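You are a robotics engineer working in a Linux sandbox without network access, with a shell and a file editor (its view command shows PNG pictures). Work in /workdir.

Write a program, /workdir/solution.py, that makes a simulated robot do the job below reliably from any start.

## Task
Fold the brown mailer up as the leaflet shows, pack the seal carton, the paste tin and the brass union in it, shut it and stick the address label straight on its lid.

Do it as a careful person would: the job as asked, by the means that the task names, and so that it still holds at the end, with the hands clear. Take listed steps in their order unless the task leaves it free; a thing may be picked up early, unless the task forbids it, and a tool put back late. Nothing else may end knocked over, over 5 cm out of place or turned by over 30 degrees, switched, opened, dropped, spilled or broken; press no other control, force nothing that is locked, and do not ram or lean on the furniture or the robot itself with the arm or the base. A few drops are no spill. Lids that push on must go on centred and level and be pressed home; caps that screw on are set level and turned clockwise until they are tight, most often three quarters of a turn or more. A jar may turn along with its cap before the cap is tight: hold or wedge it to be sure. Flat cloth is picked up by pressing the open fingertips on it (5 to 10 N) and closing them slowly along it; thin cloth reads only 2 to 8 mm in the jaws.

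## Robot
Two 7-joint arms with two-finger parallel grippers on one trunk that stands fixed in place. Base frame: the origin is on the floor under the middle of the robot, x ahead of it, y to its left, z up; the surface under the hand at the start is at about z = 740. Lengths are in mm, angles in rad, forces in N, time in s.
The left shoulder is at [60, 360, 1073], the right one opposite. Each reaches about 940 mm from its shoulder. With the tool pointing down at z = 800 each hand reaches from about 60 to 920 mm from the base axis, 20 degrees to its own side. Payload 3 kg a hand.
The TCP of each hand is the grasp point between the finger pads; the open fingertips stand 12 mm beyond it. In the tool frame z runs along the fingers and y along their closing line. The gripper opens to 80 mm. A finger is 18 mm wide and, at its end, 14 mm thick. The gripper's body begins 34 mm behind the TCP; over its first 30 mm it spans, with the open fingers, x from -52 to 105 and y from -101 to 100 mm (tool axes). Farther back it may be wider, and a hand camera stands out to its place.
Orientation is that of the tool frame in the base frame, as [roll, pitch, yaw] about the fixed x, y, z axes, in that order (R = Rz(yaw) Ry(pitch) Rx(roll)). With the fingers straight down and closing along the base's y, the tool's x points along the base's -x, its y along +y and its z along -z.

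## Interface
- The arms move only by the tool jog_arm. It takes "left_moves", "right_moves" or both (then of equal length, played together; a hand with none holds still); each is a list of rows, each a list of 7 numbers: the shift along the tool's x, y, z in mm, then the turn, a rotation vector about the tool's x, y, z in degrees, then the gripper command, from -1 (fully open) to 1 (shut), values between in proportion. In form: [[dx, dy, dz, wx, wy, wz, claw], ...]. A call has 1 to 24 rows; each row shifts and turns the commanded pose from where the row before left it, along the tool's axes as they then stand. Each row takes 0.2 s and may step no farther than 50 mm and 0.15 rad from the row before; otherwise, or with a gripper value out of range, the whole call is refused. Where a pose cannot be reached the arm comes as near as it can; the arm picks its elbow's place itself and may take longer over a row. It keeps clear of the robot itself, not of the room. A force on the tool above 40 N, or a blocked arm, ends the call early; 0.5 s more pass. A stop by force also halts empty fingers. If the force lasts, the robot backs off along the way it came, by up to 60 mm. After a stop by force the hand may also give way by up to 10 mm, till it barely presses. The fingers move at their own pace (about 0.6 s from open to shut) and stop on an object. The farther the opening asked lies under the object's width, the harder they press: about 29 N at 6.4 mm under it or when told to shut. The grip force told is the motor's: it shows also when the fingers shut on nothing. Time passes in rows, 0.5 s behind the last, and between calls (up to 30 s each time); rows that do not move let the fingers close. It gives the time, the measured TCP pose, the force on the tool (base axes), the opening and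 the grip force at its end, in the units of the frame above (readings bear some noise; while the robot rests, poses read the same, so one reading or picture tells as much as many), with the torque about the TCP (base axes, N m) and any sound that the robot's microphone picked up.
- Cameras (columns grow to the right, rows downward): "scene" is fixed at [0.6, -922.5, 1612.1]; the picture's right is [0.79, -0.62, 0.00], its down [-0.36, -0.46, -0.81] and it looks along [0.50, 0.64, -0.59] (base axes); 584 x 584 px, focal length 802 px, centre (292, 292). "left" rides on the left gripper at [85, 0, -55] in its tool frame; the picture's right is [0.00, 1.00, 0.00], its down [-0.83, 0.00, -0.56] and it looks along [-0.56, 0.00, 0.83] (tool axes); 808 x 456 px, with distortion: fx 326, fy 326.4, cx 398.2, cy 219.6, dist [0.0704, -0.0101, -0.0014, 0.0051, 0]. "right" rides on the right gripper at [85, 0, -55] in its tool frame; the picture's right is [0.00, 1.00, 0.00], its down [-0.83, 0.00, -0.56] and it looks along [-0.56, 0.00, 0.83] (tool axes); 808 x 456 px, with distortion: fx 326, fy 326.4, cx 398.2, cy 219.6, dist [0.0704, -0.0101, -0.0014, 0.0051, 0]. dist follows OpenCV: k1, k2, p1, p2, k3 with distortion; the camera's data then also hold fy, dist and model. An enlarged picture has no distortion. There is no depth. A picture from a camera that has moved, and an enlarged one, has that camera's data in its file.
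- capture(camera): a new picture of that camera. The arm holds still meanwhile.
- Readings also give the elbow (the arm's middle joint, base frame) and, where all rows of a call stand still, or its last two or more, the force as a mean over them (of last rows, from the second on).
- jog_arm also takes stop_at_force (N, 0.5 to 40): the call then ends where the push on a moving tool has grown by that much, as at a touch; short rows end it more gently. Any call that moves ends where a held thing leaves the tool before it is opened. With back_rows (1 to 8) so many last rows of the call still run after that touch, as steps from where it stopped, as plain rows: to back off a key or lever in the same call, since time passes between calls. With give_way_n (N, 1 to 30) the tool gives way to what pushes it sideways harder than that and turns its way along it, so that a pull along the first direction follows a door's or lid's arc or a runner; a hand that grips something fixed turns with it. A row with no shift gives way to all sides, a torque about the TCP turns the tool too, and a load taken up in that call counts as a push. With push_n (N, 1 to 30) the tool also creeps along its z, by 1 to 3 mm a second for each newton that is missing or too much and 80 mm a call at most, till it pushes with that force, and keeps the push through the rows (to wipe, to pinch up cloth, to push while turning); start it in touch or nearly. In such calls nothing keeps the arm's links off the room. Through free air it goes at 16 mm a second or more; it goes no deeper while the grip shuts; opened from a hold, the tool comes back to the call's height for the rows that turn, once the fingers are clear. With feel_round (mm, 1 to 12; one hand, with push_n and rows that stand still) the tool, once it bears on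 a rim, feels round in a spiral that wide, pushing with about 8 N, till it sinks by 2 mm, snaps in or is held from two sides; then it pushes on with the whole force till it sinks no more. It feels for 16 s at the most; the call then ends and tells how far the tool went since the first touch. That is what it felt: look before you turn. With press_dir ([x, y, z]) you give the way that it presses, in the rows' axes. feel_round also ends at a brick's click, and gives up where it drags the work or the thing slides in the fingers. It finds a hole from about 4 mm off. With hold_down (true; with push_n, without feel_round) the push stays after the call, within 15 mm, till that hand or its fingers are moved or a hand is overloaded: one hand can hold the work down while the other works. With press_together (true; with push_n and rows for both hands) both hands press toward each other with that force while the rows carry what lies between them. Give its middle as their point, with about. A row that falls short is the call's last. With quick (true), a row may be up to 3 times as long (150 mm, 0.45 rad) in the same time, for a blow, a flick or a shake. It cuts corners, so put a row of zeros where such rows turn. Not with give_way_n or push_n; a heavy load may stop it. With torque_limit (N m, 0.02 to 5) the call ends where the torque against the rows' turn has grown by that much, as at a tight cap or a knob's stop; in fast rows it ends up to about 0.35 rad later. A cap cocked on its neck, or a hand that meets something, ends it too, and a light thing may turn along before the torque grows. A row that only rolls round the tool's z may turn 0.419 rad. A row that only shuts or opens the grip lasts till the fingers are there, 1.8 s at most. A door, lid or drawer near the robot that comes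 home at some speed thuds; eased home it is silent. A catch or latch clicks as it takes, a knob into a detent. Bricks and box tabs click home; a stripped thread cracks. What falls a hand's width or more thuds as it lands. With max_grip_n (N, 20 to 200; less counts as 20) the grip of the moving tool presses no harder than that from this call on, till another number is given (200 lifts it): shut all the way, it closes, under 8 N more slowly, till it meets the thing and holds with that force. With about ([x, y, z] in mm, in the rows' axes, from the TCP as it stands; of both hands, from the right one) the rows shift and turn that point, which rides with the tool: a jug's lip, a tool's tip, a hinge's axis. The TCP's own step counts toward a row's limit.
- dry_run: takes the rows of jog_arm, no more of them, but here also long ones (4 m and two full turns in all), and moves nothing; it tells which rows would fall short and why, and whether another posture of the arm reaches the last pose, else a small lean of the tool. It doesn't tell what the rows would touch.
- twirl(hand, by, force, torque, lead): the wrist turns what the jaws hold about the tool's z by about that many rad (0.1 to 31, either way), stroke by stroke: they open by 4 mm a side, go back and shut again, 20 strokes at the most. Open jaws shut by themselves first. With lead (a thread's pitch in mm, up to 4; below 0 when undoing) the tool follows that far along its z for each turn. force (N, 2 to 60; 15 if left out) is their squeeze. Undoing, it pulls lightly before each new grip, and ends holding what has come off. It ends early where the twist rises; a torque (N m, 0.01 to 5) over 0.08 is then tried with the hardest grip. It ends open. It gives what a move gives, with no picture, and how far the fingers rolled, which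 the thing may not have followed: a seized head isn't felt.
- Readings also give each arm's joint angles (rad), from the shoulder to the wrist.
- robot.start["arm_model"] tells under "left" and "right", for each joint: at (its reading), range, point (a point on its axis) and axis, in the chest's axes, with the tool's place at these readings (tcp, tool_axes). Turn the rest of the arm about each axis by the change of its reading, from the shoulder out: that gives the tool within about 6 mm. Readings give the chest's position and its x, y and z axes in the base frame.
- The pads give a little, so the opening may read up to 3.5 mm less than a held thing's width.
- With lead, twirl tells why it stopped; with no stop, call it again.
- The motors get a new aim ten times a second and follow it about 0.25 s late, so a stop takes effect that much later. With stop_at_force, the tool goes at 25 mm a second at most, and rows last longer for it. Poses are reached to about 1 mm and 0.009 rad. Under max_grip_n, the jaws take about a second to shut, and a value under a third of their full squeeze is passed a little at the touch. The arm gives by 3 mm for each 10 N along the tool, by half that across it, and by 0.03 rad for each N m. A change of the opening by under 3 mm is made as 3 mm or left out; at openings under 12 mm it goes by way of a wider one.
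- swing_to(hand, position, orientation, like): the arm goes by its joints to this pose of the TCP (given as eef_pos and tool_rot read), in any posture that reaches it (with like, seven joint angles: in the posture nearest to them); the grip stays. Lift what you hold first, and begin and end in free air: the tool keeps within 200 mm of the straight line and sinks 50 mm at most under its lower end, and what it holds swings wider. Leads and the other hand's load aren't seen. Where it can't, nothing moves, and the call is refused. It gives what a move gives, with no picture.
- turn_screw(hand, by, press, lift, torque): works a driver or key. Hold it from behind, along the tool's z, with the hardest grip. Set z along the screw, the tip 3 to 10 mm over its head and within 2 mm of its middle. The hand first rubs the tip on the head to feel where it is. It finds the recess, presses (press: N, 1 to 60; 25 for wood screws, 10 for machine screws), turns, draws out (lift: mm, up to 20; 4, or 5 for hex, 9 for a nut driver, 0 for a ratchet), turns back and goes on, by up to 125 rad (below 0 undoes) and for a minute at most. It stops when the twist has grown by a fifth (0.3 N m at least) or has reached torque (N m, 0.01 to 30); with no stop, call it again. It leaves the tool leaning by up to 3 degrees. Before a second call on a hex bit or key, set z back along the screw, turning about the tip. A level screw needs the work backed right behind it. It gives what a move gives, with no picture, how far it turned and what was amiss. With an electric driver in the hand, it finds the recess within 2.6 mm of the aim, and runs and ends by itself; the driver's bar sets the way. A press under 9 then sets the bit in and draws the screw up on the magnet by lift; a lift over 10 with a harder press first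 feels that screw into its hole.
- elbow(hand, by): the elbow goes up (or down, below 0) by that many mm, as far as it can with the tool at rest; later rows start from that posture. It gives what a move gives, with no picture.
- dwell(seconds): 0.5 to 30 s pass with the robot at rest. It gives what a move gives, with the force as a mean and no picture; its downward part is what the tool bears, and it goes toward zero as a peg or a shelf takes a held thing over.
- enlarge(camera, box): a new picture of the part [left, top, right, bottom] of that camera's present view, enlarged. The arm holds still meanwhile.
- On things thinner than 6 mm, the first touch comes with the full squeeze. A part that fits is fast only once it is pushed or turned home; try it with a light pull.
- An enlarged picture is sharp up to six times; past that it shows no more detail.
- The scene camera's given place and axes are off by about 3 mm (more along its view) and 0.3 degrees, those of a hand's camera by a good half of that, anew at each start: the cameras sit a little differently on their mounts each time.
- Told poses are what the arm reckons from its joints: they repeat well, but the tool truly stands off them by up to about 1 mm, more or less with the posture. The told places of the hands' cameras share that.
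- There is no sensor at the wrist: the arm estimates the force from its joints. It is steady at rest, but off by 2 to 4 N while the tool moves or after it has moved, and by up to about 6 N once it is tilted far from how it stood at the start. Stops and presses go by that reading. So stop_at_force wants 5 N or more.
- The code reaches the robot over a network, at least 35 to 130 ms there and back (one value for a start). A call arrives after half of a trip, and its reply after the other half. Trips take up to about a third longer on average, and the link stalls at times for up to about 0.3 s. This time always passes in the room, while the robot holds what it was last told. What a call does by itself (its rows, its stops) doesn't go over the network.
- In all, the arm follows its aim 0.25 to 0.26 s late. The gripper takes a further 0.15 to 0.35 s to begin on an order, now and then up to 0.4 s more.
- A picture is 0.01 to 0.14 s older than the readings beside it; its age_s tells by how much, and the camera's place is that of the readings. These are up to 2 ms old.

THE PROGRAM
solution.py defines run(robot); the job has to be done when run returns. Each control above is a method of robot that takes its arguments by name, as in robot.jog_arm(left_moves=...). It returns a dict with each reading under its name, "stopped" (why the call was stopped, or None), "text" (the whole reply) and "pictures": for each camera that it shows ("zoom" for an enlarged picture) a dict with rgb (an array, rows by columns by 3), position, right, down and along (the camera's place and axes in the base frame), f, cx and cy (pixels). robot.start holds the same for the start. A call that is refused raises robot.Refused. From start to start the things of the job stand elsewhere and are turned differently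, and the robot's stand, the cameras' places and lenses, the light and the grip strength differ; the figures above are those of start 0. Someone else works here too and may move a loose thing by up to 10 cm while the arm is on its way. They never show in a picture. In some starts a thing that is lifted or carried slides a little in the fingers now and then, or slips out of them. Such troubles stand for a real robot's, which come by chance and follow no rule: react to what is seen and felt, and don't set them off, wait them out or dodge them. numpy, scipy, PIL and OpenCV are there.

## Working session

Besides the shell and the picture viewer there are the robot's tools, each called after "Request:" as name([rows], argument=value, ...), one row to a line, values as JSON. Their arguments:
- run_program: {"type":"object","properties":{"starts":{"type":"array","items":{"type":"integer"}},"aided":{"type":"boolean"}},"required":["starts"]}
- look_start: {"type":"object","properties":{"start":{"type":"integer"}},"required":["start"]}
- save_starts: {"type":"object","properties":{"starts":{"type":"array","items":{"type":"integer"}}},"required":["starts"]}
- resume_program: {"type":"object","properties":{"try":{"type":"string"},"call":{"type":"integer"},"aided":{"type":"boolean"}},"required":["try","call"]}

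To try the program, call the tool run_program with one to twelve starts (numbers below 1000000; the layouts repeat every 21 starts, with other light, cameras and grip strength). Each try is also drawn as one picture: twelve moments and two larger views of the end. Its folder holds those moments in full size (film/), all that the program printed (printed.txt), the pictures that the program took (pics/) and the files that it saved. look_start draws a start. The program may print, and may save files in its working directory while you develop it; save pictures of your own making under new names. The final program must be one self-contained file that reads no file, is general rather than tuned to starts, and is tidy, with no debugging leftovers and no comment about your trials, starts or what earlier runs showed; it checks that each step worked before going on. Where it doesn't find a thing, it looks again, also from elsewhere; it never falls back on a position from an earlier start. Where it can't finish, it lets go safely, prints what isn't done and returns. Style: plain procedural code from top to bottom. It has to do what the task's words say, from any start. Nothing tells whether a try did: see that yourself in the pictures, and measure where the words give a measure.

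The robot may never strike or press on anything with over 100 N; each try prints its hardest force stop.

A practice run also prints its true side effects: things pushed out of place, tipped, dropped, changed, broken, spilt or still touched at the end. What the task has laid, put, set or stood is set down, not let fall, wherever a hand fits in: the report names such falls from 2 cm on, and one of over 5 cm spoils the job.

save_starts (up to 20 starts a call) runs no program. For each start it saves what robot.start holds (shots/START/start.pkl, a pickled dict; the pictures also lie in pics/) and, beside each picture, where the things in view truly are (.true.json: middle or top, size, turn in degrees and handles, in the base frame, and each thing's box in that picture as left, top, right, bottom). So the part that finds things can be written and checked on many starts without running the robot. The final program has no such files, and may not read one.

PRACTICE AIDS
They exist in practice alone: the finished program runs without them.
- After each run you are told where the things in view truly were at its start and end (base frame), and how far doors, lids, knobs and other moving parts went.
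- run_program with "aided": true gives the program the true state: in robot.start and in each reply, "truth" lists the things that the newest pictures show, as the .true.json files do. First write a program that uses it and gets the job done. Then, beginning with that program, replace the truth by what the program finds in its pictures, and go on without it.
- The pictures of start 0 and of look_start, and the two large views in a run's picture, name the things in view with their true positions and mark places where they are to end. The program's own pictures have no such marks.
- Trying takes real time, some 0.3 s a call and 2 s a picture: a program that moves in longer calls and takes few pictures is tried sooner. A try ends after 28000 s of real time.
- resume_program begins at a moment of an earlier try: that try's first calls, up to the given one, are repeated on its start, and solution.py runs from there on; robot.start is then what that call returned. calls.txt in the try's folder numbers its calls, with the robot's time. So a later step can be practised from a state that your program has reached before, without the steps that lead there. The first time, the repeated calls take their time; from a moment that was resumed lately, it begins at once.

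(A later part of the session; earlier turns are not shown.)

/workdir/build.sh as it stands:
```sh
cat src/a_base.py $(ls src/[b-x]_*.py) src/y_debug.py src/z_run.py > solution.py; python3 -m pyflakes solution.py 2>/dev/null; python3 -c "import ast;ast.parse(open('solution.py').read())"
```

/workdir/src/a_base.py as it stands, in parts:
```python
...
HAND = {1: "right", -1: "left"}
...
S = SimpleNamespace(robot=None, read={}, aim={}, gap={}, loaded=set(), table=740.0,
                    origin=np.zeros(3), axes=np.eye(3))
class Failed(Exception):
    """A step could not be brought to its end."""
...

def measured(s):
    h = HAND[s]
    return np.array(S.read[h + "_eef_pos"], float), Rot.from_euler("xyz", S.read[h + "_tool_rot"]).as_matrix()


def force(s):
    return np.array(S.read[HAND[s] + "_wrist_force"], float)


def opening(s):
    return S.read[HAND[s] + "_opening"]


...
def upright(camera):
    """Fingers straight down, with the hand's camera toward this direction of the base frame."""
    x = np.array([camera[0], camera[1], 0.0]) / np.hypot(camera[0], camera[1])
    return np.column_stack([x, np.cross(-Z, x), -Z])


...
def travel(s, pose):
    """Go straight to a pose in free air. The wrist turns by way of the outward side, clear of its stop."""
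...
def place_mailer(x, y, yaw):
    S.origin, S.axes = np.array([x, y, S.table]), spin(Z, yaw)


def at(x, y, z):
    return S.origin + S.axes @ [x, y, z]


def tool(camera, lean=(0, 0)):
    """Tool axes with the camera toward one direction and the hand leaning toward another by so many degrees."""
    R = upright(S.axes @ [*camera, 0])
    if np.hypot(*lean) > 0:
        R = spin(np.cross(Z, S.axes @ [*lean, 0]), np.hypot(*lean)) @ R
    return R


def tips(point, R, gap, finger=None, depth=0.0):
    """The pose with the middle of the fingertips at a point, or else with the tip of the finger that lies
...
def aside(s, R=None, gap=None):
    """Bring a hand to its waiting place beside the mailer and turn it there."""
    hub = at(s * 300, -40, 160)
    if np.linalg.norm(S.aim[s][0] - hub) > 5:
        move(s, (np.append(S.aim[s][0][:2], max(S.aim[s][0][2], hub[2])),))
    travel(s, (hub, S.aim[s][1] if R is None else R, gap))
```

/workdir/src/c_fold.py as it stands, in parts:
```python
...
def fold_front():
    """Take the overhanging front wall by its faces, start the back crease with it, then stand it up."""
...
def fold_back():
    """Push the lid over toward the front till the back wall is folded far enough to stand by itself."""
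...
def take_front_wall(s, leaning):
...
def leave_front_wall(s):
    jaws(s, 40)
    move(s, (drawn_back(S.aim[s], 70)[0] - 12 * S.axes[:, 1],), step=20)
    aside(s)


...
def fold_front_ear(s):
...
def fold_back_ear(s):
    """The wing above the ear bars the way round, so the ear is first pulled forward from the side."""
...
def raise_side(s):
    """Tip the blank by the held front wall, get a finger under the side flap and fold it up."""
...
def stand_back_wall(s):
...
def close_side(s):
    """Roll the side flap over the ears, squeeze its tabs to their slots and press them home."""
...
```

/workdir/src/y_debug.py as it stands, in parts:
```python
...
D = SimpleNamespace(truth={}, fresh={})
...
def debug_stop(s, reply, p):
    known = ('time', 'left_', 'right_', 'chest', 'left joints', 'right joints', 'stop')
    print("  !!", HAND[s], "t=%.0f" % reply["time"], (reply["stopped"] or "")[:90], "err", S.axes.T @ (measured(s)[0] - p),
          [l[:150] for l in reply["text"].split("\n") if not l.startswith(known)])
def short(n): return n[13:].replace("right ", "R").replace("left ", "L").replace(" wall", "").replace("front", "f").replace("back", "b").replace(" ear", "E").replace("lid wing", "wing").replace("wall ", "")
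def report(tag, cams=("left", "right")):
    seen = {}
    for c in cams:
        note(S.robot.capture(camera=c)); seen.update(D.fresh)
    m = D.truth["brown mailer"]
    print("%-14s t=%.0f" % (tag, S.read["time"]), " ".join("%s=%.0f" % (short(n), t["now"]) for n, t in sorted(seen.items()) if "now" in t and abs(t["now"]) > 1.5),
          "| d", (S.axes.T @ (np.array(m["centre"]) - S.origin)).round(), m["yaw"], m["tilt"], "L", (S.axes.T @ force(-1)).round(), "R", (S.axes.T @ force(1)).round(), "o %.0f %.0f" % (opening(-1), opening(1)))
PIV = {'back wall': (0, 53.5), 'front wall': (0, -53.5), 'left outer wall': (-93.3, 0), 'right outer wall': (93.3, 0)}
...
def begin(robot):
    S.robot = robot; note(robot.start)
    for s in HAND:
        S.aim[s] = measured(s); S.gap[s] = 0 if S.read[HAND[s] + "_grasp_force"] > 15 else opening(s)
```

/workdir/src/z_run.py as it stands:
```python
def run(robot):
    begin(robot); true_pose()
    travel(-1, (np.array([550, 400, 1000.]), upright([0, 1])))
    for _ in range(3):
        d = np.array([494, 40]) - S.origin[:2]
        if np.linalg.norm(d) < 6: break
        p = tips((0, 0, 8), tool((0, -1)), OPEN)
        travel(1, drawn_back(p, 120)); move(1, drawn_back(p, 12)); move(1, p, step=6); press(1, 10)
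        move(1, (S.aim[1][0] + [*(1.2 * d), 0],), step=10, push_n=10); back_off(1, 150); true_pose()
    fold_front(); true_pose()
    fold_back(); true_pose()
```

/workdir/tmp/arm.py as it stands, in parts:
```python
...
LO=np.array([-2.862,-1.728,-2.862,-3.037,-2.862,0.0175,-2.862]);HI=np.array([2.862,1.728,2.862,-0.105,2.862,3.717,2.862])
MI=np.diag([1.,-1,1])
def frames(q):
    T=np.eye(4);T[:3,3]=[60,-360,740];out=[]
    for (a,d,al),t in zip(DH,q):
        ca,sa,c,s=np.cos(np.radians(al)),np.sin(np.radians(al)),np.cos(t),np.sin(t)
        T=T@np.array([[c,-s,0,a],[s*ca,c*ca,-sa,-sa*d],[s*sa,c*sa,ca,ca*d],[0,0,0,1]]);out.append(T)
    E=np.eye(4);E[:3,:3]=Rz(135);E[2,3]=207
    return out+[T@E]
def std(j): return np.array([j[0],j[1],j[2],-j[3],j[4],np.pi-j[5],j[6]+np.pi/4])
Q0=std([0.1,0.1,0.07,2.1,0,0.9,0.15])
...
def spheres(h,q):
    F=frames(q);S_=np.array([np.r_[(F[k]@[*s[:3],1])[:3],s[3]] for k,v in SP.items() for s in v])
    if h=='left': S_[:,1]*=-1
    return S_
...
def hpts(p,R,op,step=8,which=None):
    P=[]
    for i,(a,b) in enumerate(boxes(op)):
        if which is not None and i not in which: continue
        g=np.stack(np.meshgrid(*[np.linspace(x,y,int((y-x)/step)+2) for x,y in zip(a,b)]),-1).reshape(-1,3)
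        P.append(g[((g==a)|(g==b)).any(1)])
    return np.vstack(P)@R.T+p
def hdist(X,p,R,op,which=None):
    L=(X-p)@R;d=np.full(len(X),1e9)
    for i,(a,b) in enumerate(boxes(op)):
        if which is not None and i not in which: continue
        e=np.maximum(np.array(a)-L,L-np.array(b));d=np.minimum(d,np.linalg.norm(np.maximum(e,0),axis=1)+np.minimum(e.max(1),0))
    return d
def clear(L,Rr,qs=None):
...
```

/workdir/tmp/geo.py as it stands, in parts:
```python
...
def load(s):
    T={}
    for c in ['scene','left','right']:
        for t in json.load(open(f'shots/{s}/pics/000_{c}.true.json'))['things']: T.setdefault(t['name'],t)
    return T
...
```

Request:
run_program(starts=[5], aided=true)

```text
start 5: the program ran to its end; ended at 121 s after 87 calls; force stops 0; side effects: none; picture: runs/033_start5/film.png
truly, at the start (base frame, mm): brown mailer middle [568.0, 37.0, 741.0], turned -88.0 degrees; seal carton middle [861.0, 227.0, 748.0], turned 61.0 degrees; brown mailer inside top [572.0, 37.0, 743.0], turned -88.0 degrees; paste tin middle [662.0, 410.0, 748.0], turned -124.0 degrees; brass union middle [528.0, 280.0, 748.0], turned 19.0 degrees; address label middle [795.0, -230.0, 815.0], turned -116.0 degrees; brown mailer right inner wall middle [574.0, -150.0, 741.0], turned to 0.0 degrees (shut 90.0, open 0.0); brown mailer right wall top middle [573.0, -118.0, 741.0], turned to 0.0 degrees (shut 90.0, open 0.0); brown mailer right back ear middle [653.0, -74.0, 741.0], turned to 0.0 degrees (shut 90.0, open 0.0); brown mailer right outer wall middle [572.0, -86.0, 741.0], turned to -0.0 degrees (shut 90.0, open 0.0); brown mailer left inner wall middle [561.0, 223.0, 741.0], turned to 0.0 degrees (shut 90.0, open 0.0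); brown mailer left wall top middle [563.0, 192.0, 741.0], turned to 0.0 degrees (shut 90.0, open 0.0); brown mailer right lid wing middle [735.0, -61.0, 741.0], turned to 0.0 degrees (shut 90.0, open 0.0); brown mailer left front ear middle [483.0, 147.0, 741.0], turned to -0.0 degrees (shut 90.0, open 0.0); label feeder middle [836.0, -250.0, 777.0], turned -116.0 degrees; brown mailer left outer wall middle [564.0, 159.0, 741.0], turned to -0.0 degrees (shut 90.0, open 0.0)
truly, at the end (base frame, mm): brown mailer middle [498.0, 40.0, 742.0], turned -90.0 degrees; seal carton middle [861.0, 227.0, 748.0], turned 61.0 degrees; brown mailer inside top [502.0, 40.0, 743.0], turned -90.0 degrees; paste tin middle [662.0, 410.0, 748.0], turned -124.0 degrees; brass union middle [528.0, 280.0, 748.0], turned 19.0 degrees; address label middle [795.0, -230.0, 815.0], turned -116.0 degrees; brown mailer right inner wall middle [498.0, -147.0, 741.0], turned to 0.1 degrees (shut 90.0, open 0.0); brown mailer right wall top middle [498.0, -115.0, 742.0], turned to -0.1 degrees (shut 90.0, open 0.0); brown mailer right outer wall middle [498.0, -83.0, 742.0], turned to 0.0 degrees (shut 90.0, open 0.0); brown mailer right front ear middle [433.0, -73.0, 767.0], turned to 0.0 degrees (shut 90.0, open 0.0); brown mailer right back ear middle [579.0, -73.0, 742.0], turned to 0.1 degrees (shut 90.0, open 0.0); brown mailer right lid wing middle [662.0, -63.0, 742.0], turned to 0.1 degrees (shut 90.0, open 0.0); brown mailer front wall middle [432.0, 40.0, 768.0], turned to 65.5 degrees (shut 90.0, open 0.0); brown mailer back wall middle [580.0, 40.0, 742.0], turned to -0.0 degrees (shut 90.0, open 0.0); brown mailer lid middle [661.0, 40.0, 742.0], turned to 0.1 degrees (shut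 90.0, open 0.0); brown mailer tuck flap middle [738.0, 40.0, 742.0], turned to 1.3 degrees (shut 90.0, open 0.0)
truly, parts that move: brown mailer right inner wall turns from 90 (shut) to 0 (open) degrees: 0 at the start, -0.1 to 0.1 on the way, 0.1 at the end; brown mailer right wall top turns from 90 (shut) to 0 (open) degrees: 0 at the start, -0.1 to 0 on the way, -0.1 at the end; brown mailer right back ear turns from 90 (shut) to 0 (open) degrees: 0 at the start, 0 to 0.1 on the way, 0.1 at the end; brown mailer right outer wall turns from 90 (shut) to 0 (open) degrees: -0 at the start, -0 to 0.7 on the way, 0 at the end; brown mailer left inner wall turns from 90 (shut) to 0 (open) degrees: 0 at the start, 0 to 0 on the way, 0 at the end; brown mailer left wall top turns from 90 (shut) to 0 (open) degrees: 0 at the start, -0.1 to 0 on the way, -0.1 at the end; brown mailer right lid wing turns from 90 (shut) to 0 (open) degrees: 0 at the start, 0 to 0.1 on the way, 0.1 at the end; brown mailer left front ear turns from 90 (shut) to 0 (open) degrees: -0 at the start, -0 to -0 on the way, 0 at the end
arm; short by 10.0 mm and 0.0 rad)']
  !! left t=30  err [-0.4 20.1 75. ] ['left hand out of reach, approached as far as the arm can: row 4 (row 4: the arm would meet the other arm; short by 6.0 mm and 0.0 rad)']
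  !! left t=32  err [-0.  -1.2 -4.5] ["left hand out of reach, approached as far as the arm can: row 2 (row 2: the arm would meet the robot's body; short by 0.0 mm and 0.0 rad)"]
  !! left t=33  err [-0.4 -1.5 -4.5] ["left hand out of reach, approached as far as the arm can: row 1 (row 1: the arm would meet the robot's body; short by 0.0 mm and 0.0 rad)"]
  !! left t=34 stopped in row 1 (left hand): the arm was blocked (arm near the other arm); the commanded  err [ 0.1 -0.1  0.2] []
held           t=34  | d [-0.  0.  1.] -89.0 0 L [-1. -0.  2.] R [ 2. -1. -1.] o 40 80
fork           t=45 f=17 | d [-0. -2.  3.] -89.0 1 L [ 0. -0.  1.] R [-6.  1.  0.] o 40 3
base up        t=52 b=11 f=46 lid=9 | d [ 0. 40. 66.] -90.0 28 L [-1. -1.  2.] R [ 1. -1. -1.] o 40 3
base down      t=58 f=20 | d [ 1. -2.  2.] -90.0 0 L [-0. -1.  1.] R [-4. -0.  1.] o 40 3
  !! right t=62  err [ 0.3 -1.1  1.3] ['right hand out of reach, approached as far as the arm can: row 14 (row 14: the arm would meet the other arm; short by 3.0 mm and 0.052 rad)']
front up       t=67 f=114 | d [-0.  2.  2.] -89.0 1 L [0. 0. 0.] R [ 4. -1.  1.] o 40 3
front rest     t=73 f=66 | d [ 1. -1.  2.] -90.0 0 L [ 0. -1.  2.] R [-0.  0.  0.] o 40 40
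pose [497.3  39.8] -90.1
  !! left t=83  err [ -9.6 -44.3   8.7] ['left hand out of reach, approached as far as the arm can: row 9 (row 9: joint 1 at its end (1 is at the shoulder); short by 4.0 mm and 0.035 rad)']
  !! left t=84  err [ -9.9 -42.1 131.1] ['left hand out of reach, approached as far as the arm can: row 1 (row 1: joint 1 at its end (1 is at the shoulder); short by 29.0 mm and 0.087 rad)']
behind         t=84 f=66 | d [-0.  1.  2.] -90.0 0 L [ 1. -0.  1.] R [ 6. -2. 13.] o 6 70
  !! left t=86  err [-11.   23.2  16.1] ['left hand out of reach, approached as far as the arm can: row 3 (row 3: joint 1 at its end (1 is at the shoulder); short by 11.0 mm and 0.035 rad)']
40             t=86 f=66 | d [-0.  1.  2.] -90.0 0 L [ 0. -0.  1.] R [ 5. -2. 13.] o 6 70
139            t=94  | d [-0.  1.  2.] -90.0 0 L [ 1. -1.  1.] R [ 5. -2. 12.] o 78 70
overfold       t=107  | d [-0.  1.  2.] -90.0 0 L [-1.  0.  1.] R [ 6. -2. 13.] o 78 70
back rest      t=120 f=66 | d [-0.  1.  2.] -90.0 0 L [ 0. -0. -0.] R [ 3. -0. -2.] o 78 70
pose [497.7  40.1] -89.9
```

```bash
cd /workdir; head -12 runs/033_start5/printed.txt | cut -c1-260; python3 - <<'E'
import sys;sys.path.insert(0,'tmp')
import pickle
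for s in range(0,21,2):
    d=pickle.load(open(f'shots/{s}/start.pkl','rb'))
    print(s,d['left_eef_pos'],d['right_eef_pos'],d['chest position'],d['left_joint angles'])
print([ (j['range']) for j in d['arm_model']['left']['joints']] if 'joints' in d['arm_model']['left'] else d['arm_model']['left'])
E
```

```text
pose [568.  37.] -88.2
pose [508.2  40.4] -89.4
pose [497.8  40.6] -89.4
  !! left t=29  err [ 0.3 21.1 80.1] ['left hand out of reach, approached as far as the arm can: row 1 (row 1: the arm would meet the other arm; short by 10.0 mm and 0.0 rad)']
  !! left t=30  err [-0.4 20.1 75. ] ['left hand out of reach, approached as far as the arm can: row 4 (row 4: the arm would meet the other arm; short by 6.0 mm and 0.0 rad)']
  !! left t=32  err [-0.  -1.2 -4.5] ["left hand out of reach, approached as far as the arm can: row 2 (row 2: the arm would meet the robot's body; short by 0.0 mm and 0.0 rad)"]
  !! left t=33  err [-0.4 -1.5 -4.5] ["left hand out of reach, approached as far as the arm can: row 1 (row 1: the arm would meet the robot's body; short by 0.0 mm and 0.0 rad)"]
  !! left t=34 stopped in row 1 (left hand): the arm was blocked (arm near the other arm); the commanded  err [ 0.1 -0.1  0.2] []
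held           t=34  | d [-0.  0.  1.] -89.0 0 L [-1. -0.  2.] R [ 2. -1. -1.] o 40 80
fork           t=45 f=17 | d [-0. -2.  3.] -89.0 1 L [ 0. -0.  1.] R [-6.  1.  0.] o 40 3
base up        t=52 b=11 f=46 lid=9 | d [ 0. 40. 66.] -90.0 28 L [-1. -1.  2.] R [ 1. -1. -1.] o 40 3
base down      t=58 f=20 | d [ 1. -2.  2.] -90.0 0 L [-0. -1.  1.] R [-4. -0.  1.] o 40 3
0 [603.0, 295.3, 1055.8] [611.4, -212.4, 980.3] [-0.0, 0.1, 1073.0] [0.045, 0.012, 0.075, 2.094, -0.003, 1.033, 0.115]
2 [604.0, 317.3, 1035.1] [495.4, -143.3, 1010.7] [0.1, 0.0, 1073.1] [0.082, 0.031, -0.003, 2.128, 0.0, 0.983, 0.075]
4 [524.2, 195.7, 1022.9] [602.3, -164.9, 1064.3] [-0.1, -0.1, 1073.0] [0.26, -0.106, 0.079, 2.325, 0.012, 0.923, 0.332]
6 [513.6, 357.0, 1053.6] [408.2, -41.6, 1048.9] [0.0, 0.2, 1072.7] [0.012, -0.26, -0.005, 2.405, -0.002, 0.998, 0.009]
8 [629.8, 267.3, 1002.2] [522.4, -233.7, 1058.5] [-0.1, 0.1, 1073.0] [0.093, 0.161, 0.072, 2.049, -0.014, 0.932, 0.171]
10 [500.8, 255.0, 1006.7] [547.0, -169.8, 1017.4] [-0.1, -0.0, 1072.9] [0.122, -0.199, 0.11, 2.471, 0.028, 0.869, 0.211]
12 [559.8, 195.3, 1000.9] [515.7, -232.5, 1041.3] [0.0, -0.2, 1073.1] [0.22, 0.019, 0.098, 2.238, -0.003, 0.885, 0.321]
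14 [517.6, 248.8, 1013.6] [558.9, -239.7, 1056.4] [0.0, 0.1, 1073.2] [0.14, -0.157, 0.096, 2.409, 0.019, 0.89, 0.223]
16 [533.4, 282.5, 1067.2] [635.8, -262.9, 1029.9] [-0.1, 0.0, 1073.0] [0.094, -0.197, 0.066, 2.304, 0.014, 1.033, 0.15]
18 [588.5, 275.7, 1053.1] [552.6, -282.0, 983.8] [-0.1, 0.1, 1072.9] [0.117, -0.019, 0.04, 2.14, 0.002, 1.019, 0.157]
20 [302.8, 702.5, 980.5] [480.3, -67.2, 1035.6] [0.0, -0.1, 1073.1] [-0.977, -0.251, 0.024, 2.604, 0.009, 0.789, -0.96]
{'at': [-0.97808, -0.25098, 0.02374, 2.60455, 0.0082, 0.78871, -0.95993], 'range': [[-2.86234, 2.86234], [-1.72788, 1.72788], [-2.86234, 2.86234], [0.10472, 3.03687], [-2.86234, 2.86234], [-0.57596, 3.12414], [-3.64774, 2.07694]], 'point': [[60.0, 360.0, 0.0], [60.0, 360.0, 0.0], [16.2, 294.9, 306.1], [62.4, 360.1, 326.6], [252.2, 630.5, 114.2], [252.2, 630.5, 114.2], [302.6, 702.6, 7.2]], 'axis': [[0.0, 0.0, -1.0], [-0.8294, 0.5586, 0.0], [0.1387, 0.206, -0.9687], [-0.8163, 0.5775, 0.0059], [-0.406, -0.5811, 0.7053], [-0.8197, 0.5728, 0.0001], [0.0005, 0.0006, 1.0]], 'slides': [False, False, False, False, False, False, False], 'tcp': [302.5, 702.5, -92.8], 'tool_axes': [[-1.0, -0.001, 0.0005], [-0.001, 1.0, -0.0006], [-0.0005, -0.0006, -1.0]]}
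```

```bash
cd /workdir; python3 - <<'E'
import re
p='src/y_debug.py';t=open(p).read()
t=t.replace('''[l[:150] for l in reply["text"].split("\\n") if not l.startswith(known)])''','''[l[55:170] for l in reply["text"].split("\\n") if not l.startswith(known)], np.array(S.read[HAND[s] + "_joint angles"]))
    D.n = getattr(D, "n", 0) + 1
    if D.n > 4: raise Failed("too many stops")''')
t=t.replace('''"o %.0f %.0f" % (opening(-1), opening(1)))''','''"o %.0f %.0f" % (opening(-1), opening(1)), "q3 %.1f %.1f" % (S.read["left_joint angles"][2], S.read["right_joint angles"][2]))''')
open(p,'w').write(t)
p='src/z_run.py';t=open(p).read()
t=t.replace("    fold_front()","    aside(1, tool((1, 0)))\n    fold_front()")
open(p,'w').write(t)
E
sh build.sh; head -32 runs/033_start5/calls.txt | tail -14 | tr '\n' ';'
```

```text
19 22.4 s jog_arm;20 22.5 s capture;21 22.6 s capture;22 22.7 s capture;23 28.0 s jog_arm;24 28.8 s jog_arm;25 30.2 s jog_arm;26 31.7 s jog_arm;27 32.9 s jog_arm;28 33.5 s jog_arm;29 33.6 s capture;30 33.9 s capture;31 36.9 s jog_arm;32 39.5 s jog_arm;
```

Request:
run_program(starts=[5], aided=true)

```text
start 5: the program crashed; ended at 43 s after 38 calls; force stops 0; side effects: spk mailer back is still touched; picture: runs/034_start5/film.png
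truly, at the start (base frame, mm): brown mailer middle [568.0, 37.0, 741.0], turned -88.0 degrees; seal carton middle [861.0, 227.0, 748.0], turned 61.0 degrees; brown mailer inside top [572.0, 37.0, 743.0], turned -88.0 degrees; paste tin middle [662.0, 410.0, 748.0], turned -124.0 degrees; brass union middle [528.0, 280.0, 748.0], turned 19.0 degrees; address label middle [795.0, -230.0, 815.0], turned -116.0 degrees; brown mailer right inner wall middle [574.0, -150.0, 741.0], turned to 0.0 degrees (shut 90.0, open 0.0); brown mailer right wall top middle [573.0, -118.0, 741.0], turned to 0.0 degrees (shut 90.0, open 0.0); brown mailer right back ear middle [653.0, -74.0, 741.0], turned to 0.0 degrees (shut 90.0, open 0.0); brown mailer right outer wall middle [572.0, -86.0, 741.0], turned to -0.0 degrees (shut 90.0, open 0.0); brown mailer left inner wall middle [561.0, 223.0, 741.0], turned to 0.0 degrees (shut 90.0, open 0.0); brown mailer left wall top middle [563.0, 192.0, 741.0], turned to 0.0 degrees (shut 90.0, open 0.0); brown mailer right lid wing middle [735.0, -61.0, 741.0], turned to 0.0 degrees (shut 90.0, open 0.0); brown mailer left front ear middle [483.0, 147.0, 741.0], turned to -0.0 degrees (shut 90.0, open 0.0); label feeder middle [836.0, -250.0, 777.0], turned -116.0 degrees; brown mailer left outer wall middle [564.0, 159.0, 741.0], turned to -0.0 degrees (shut 90.0, open 0.0)
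truly, at the end (base frame, mm): brown mailer middle [497.0, 41.0, 742.0], turned -88.0 degrees; seal carton middle [861.0, 227.0, 748.0], turned 61.0 degrees; brown mailer inside top [501.0, 41.0, 743.0], turned -88.0 degrees; paste tin middle [662.0, 410.0, 748.0], turned -124.0 degrees; brass union middle [528.0, 280.0, 748.0], turned 19.0 degrees; address label middle [795.0, -230.0, 815.0], turned -116.0 degrees; brown mailer back wall middle [580.0, 43.0, 741.0], turned to -0.0 degrees (shut 90.0, open 0.0); brown mailer left back ear middle [575.0, 156.0, 742.0], turned to 0.1 degrees (shut 90.0, open 0.0); brown mailer lid middle [660.0, 46.0, 741.0], turned to 0.0 degrees (shut 90.0, open 0.0); brown mailer left outer wall middle [493.0, 163.0, 742.0], turned to 0.0 degrees (shut 90.0, open 0.0); brown mailer left lid wing middle [658.0, 149.0, 742.0], turned to 0.0 degrees (shut 90.0, open 0.0); brown mailer left wall top middle [492.0, 195.0, 742.0], turned to -0.0 degrees (shut 90.0, open 0.0); brown mailer left inner wall middle [491.0, 227.0, 742.0], turned to -0.0 degrees (shut 90.0, open 0.0); brown mailer right back ear middle [582.0, -70.0, 742.0], turned to 0.0 degrees (shut 90.0, open 0.0); brown mailer front wall middle [415.0, 38.0, 742.0], turned to 0.0 degrees (shut 90.0, open 0.0); brown mailer left front ear middle [412.0, 151.0, 742.0], turned to 0.0 degrees (shut 90.0, open 0.0)
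truly, parts that move: brown mailer right inner wall turns from 90 (shut) to 0 (open) degrees: 0 at the start, 0 to 0 on the way, 0 at the end; brown mailer right wall top turns from 90 (shut) to 0 (open) degrees: 0 at the start, 0 to 0 on the way, 0 at the end; brown mailer right back ear turns from 90 (shut) to 0 (open) degrees: 0 at the start, 0 to 0 on the way, 0 at the end; brown mailer right outer wall turns from 90 (shut) to 0 (open) degrees: -0 at the start, -0 to -0 on the way, 0 at the end; brown mailer left inner wall turns from 90 (shut) to 0 (open) degrees: 0 at the start, 0 to 0 on the way, -0 at the end; brown mailer left wall top turns from 90 (shut) to 0 (open) degrees: 0 at the start, 0 to 0 on the way, -0 at the end; brown mailer right lid wing turns from 90 (shut) to 0 (open) degrees: 0 at the start, 0 to 0 on the way, 0 at the end; brown mailer left front ear turns from 90 (shut) to 0 (open) degrees: -0 at the start, -0 to -0 on the way, 0 at the end
pose [568.  37.] -88.2
pose [505.2  40.4] -88.2
pose [497.   40.6] -88.2
held           t=34  | d [-0.  0.  2.] -88.0 0 L [-1. -2. 13.] R [ 1. -1.  1.] o 40 80 q3 0.1 0.1
  !! right t=37  err [21.6  1.8 -1.9] ['an: row 6 (row 6: the arm would meet the other arm; short by 20.0 mm and 0.0 rad)'] [ 0.4  0.1  0.3  2.3 -0.1  0.7 -0.8]
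  !! right t=38  err [ 20.9 107.3 159.6] ['an: row 1 (row 1: the arm would meet the other arm; short by 20.0 mm and 0.122 rad)'] [ 0.4  0.1  0.3  2.3 -0.1  0.7 -0.8]
  !! right t=39  err [ 20.9  50.7 179.2] ['an: row 1 (row 1: the arm would meet the other arm; short by 9.0 mm and 0.052 rad)'] [ 0.4  0.1  0.3  2.3 -0.1  0.7 -0.8]
  !! right t=40  err [ 20.1  50.7 160. ] ['an: row 1 (row 1: the arm would meet the other arm; short by 5.0 mm and 0.035 rad)'] [ 0.4  0.1  0.3  2.4 -0.1  0.7 -0.8]
fork           t=42  | d [-0.  0.  2.] -88.0 0 L [-2.  0. 12.] R [ 2. -1.  1.] o 40 0 q3 0.1 0.3
  !! right t=43  err [ 20.1 -31.2  39.4] ['an: row 1 (row 1: the arm would meet the other arm; short by 19.0 mm and 0.14 rad)'] [ 0.4  0.1  0.3  2.4 -0.1  0.7 -0.8]
Traceback (most recent call last):
  File "solution.py", line 455, in run
    fold_front(); true_pose()
    ~~~~~~~~~~^^
  File "solution.py", line 208, in fold_front
    move(1, *[swung(held(20), BACK_CREASE, X, -a) for a in range(5, 56, 5)])
    ~~~~^^^^^^^^^^^^^^^^^^^^^^^^^^^^^^^^^^^^^^^^^^^^^^^^^^^^^^^^^^^^^^^^^^^^
  File "solution.py", line 83, in move
    debug_stop(s, reply, p)
    ~~~~~~~~~~^^^^^^^^^^^^^
  File "solution.py", line 419, in debug_stop
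    if D.n > 4: raise Failed("too many stops")
                ^^^^^^^^^^^^^^^^^^^^^^^^^^^^^^
<run_path>.Failed: too many stops
```

```bash
cd /workdir; cat > tmp/fake.py <<'E'
"offline kinematic robot: integrates rows, tracks IK, logs worst clearances between report() tags"
import sys,pickle,numpy as np
sys.path.insert(0,'/workdir/tmp')
import arm
from arm import frames,Q0,LO,HI,MI,spheres,hpts,hdist,std
from scipy.spatial.transform import Rotation as Rot
def ik(h,p,R,q,n=6):
    if h=='left': p=MI@p;R=MI@R@MI
    q=q.copy()
    for i in range(n):
        F=frames(q);T=F[-1];e=np.r_[(p-T[:3,3])/300,Rot.from_matrix(R@T[:3,:3].T).as_rotvec()]
        Fa=np.array(F[:7]);J=np.r_[(np.cross(Fa[:,:3,2],T[:3,3]-Fa[:,:3,3])/300).T,Fa[:,:3,2].T]
        Ji=J.T@np.linalg.inv(J@J.T+1e-3*np.eye(6));d=Ji@e+(np.eye(7)-np.linalg.pinv(J)@J)@((Q0-q)*[1,1,1,1,1,1,0]*0.08*(i<n-2))
        q=np.clip(q+d*min(1,0.3/max(1e-9,abs(d).max())),LO,HI)
    T=frames(q)[-1]
    return q,np.linalg.norm(p-T[:3,3])+Rot.from_matrix(R@T[:3,:3].T).magnitude()*57
class Fake:
    class Refused(Exception): pass
    def __init__(s,start=5,obst=None):
        d=pickle.load(open(f'/workdir/shots/{start}/start.pkl','rb'));s.start=d;s.obst=obst
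        s.P={h:[np.array(d[h+'_eef_pos'],float),Rot.from_euler('xyz',d[h+'_tool_rot']).as_matrix(),80.] for h in('left','right')}
        s.q={h:std(d[h+'_joint angles']) for h in s.P};s.t=0;s.reset();s.calls=0;s.c={}
        for h in s.P: s.cache(h)
    def cache(s,h): s.c[h]=(spheres(h,s.q[h]),hpts(*s.P[h],step=20),hpts(*s.P[h],step=40,which=(0,1,2)))
    def reset(s): s.w=dict(link=999,hlink=999,hand=999,low=999,lim=9,err=0,obst=999)
    def reply(s):
        r=dict(stopped=None,text='',time=s.t);s.calls+=1
        for h,(p,R,o) in s.P.items():
            q=s.q[h];r.update({h+'_eef_pos':p.copy(),h+'_tool_rot':Rot.from_matrix(R).as_euler('xyz'),h+'_opening':max(o,3),h+'_wrist_force':[0,0,0],h+'_grasp_force':37 if o<1 else 0,h+'_joint angles':[q[0],q[1],q[2],-q[3],q[4],np.pi-q[5],q[6]-np.pi/4]})
        return r
    def check(s,h,err):
        s.cache(h);(a,pa,_),(b,pb,_)=s.c['left'],s.c['right'];w=s.w;L,R=s.P['left'],s.P['right']
        w['link']=min(w['link'],(np.linalg.norm(a[:,None,:3]-b[None,:,:3],axis=2)-a[:,None,3]-b[None,:,3]).min())
        w['hlink']=min(w['hlink'],(hdist(a[:,:3],*R)-a[:,3]).min(),(hdist(b[:,:3],*L)-b[:,3]).min())
        if np.linalg.norm(L[0]-R[0])<300: w['hand']=min(w['hand'],hdist(pa,*R).min())
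        sp,pp,pts=s.c[h];pts=pts[pts[:,0]>425];sp2=sp[sp[:,0]+sp[:,3]>425]
        w['low']=min([w['low']]+list(pts[:,2]-740)+list(sp2[:,2]-sp2[:,3]-740))
        w['lim']=min(w['lim'],np.minimum(s.q[h]-LO,HI-s.q[h]).min());w['err']=max(w['err'],err)
        if s.obst: w['obst']=min(w['obst'],s.obst(pp).min(),(s.obst(sp[:,:3])-sp[:,3]).min())
    def jog_arm(s,left_moves=None,right_moves=None,**k):
        for h,rows in(('left',left_moves),('right',right_moves)):
            for r in rows or []:
                assert np.linalg.norm(r[:3])<=50 and np.radians(np.linalg.norm(r[3:6]))<=.15
                P=s.P[h];P[0]=P[0]+P[1]@r[:3];P[1]=P[1]@Rot.from_rotvec(np.radians(r[3:6])).as_matrix();P[2]=40*(1-r[6])
                if any(r[:6]): s.q[h],e=ik(h,P[0],P[1],s.q[h]);s.check(h,e)
                s.t+=.2
        s.t+=.6;return s.reply()
    def dwell(s,seconds): s.t+=seconds;return s.reply()
    def capture(s,camera): return s.reply()
def load(start=5,**k):
    import glob
    g={};src=''.join(open(f).read() for f in sorted(glob.glob('/workdir/src/[a-x]_*.py')));exec(src,g);rb=Fake(start,**k);S=g['S'];S.robot=rb;g['note'](rb.start)
    for s in(1,-1): S.aim[s]=g['measured'](s);S.gap[s]=80
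    def report(tag,*a,**k):
        w=rb.w;bad=[n for n,l in(('link',0),('hlink',0),('hand',6),('low',5),('lim',.1),('obst',10)) if w[n]<l]+['err']*int(w['err']>2)
        if bad or g.get('ALL'): print('%-16s'%tag,{n:round(float(v),1) for n,v in w.items() if v<900},bad)
        rb.reset()
    g['report']=report;g['debug_stop']=lambda *a:None
    return g,rb
E
cat > tmp/t3.py <<'E'
import sys;sys.path.insert(0,'tmp')
from fake import *
g,rb=load();globals().update(g);g['ALL']=len(sys.argv)>2
place_mailer(497,float(sys.argv[1]),-90)
print('034 block',arm.clear(tips((-50,72,3),tool((0,1),(0,15)),40),(at(61.6,-51.7,182.6),tool((1,0)),30)))
travel(-1,(np.array([550,400,1000.]),upright([0,1])));aside(1,tool((1,0)));g['report']('go')
fold_front();fold_back()
take_front_wall(1,20);fold_front_ear(-1);fold_back_ear(-1);take_front_wall(-1,0);leave_front_wall(1)
fold_front_ear(1);fold_back_ear(1);raise_side(1);stand_back_wall(1);close_side(1)
take_front_wall(1,0);leave_front_wall(-1);raise_side(-1);close_side(-1)
print(rb.t,rb.calls)
E
time python3 tmp/t3.py 40
```

```text
034 block {'link': 12, 'handlink': 4, 'hand': 101, 'low': 35, 'err': np.float64(0.0), 'lim': np.float64(0.69)}
fork             {'link': -6.4, 'hlink': -15.7, 'hand': 94.4, 'low': 198.1, 'lim': 0.4, 'err': 0.0} ['link', 'hlink']
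base up          {'link': -23.9, 'hlink': -15.7, 'hand': 74.5, 'low': 143.5, 'lim': 0.6, 'err': 0.0} ['link', 'hlink']
base down        {'link': -18.5, 'hlink': -15.7, 'hand': 80.4, 'low': 58.2, 'lim': 0.6, 'err': 0.0} ['link', 'hlink']
front up         {'link': -16.8, 'hlink': -8.3, 'hand': 38.4, 'low': 30.4, 'lim': 0.6, 'err': 0.0} ['link', 'hlink']
wall taken       {'link': -28.1, 'hlink': 56.1, 'hand': 45.1, 'low': 41.7, 'lim': 0.3, 'err': 0.0} ['link']
front ear        {'link': -15.6, 'hlink': 47.3, 'hand': 29.9, 'low': 57.5, 'lim': 0.3, 'err': 0.0} ['link']
side done        {'link': 21.5, 'hlink': -4.2, 'hand': 17.8, 'low': 136.3, 'lim': 0.8, 'err': 0.0} ['hlink']
wall taken       {'link': -20.4, 'hlink': -5.1, 'hand': 45.1, 'low': 41.7, 'lim': 0.4, 'err': 0.0} ['link', 'hlink']
tipped           {'link': -7.5, 'hlink': 63.8, 'hand': 54.6, 'low': 43.5, 'lim': 0.3, 'err': 0.0} ['link']
369.9999999999941 179
real	0m5.498s
user	0m4.673s
sys	0m0.243s
```

```bash
cd /workdir; ls src tmp dev; cat build.sh
```

```text
dev:
e1.py
e10.py
e11.py
e12.py
e13.py
e14.py
e15.py
e2.py
e3.py
e4.py
e5.py
e6.py
e7.py
e8.py
e9.py
lib0.py

src:
a_base.py
c_fold.py
y_debug.py
z_run.py

tmp:
a.png
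arm.py
fake.py
geo.py
hv.py
lay.py
mont.py
rect.py
sc0.png
sc1.png
sc2.png
sc3.png
t1.py
t2.py
t3.py
cat src/a_base.py $(ls src/[b-x]_*.py) src/y_debug.py src/z_run.py > solution.py; python3 -m pyflakes solution.py 2>/dev/null; python3 -c "import ast;ast.parse(open('solution.py').read())"
```

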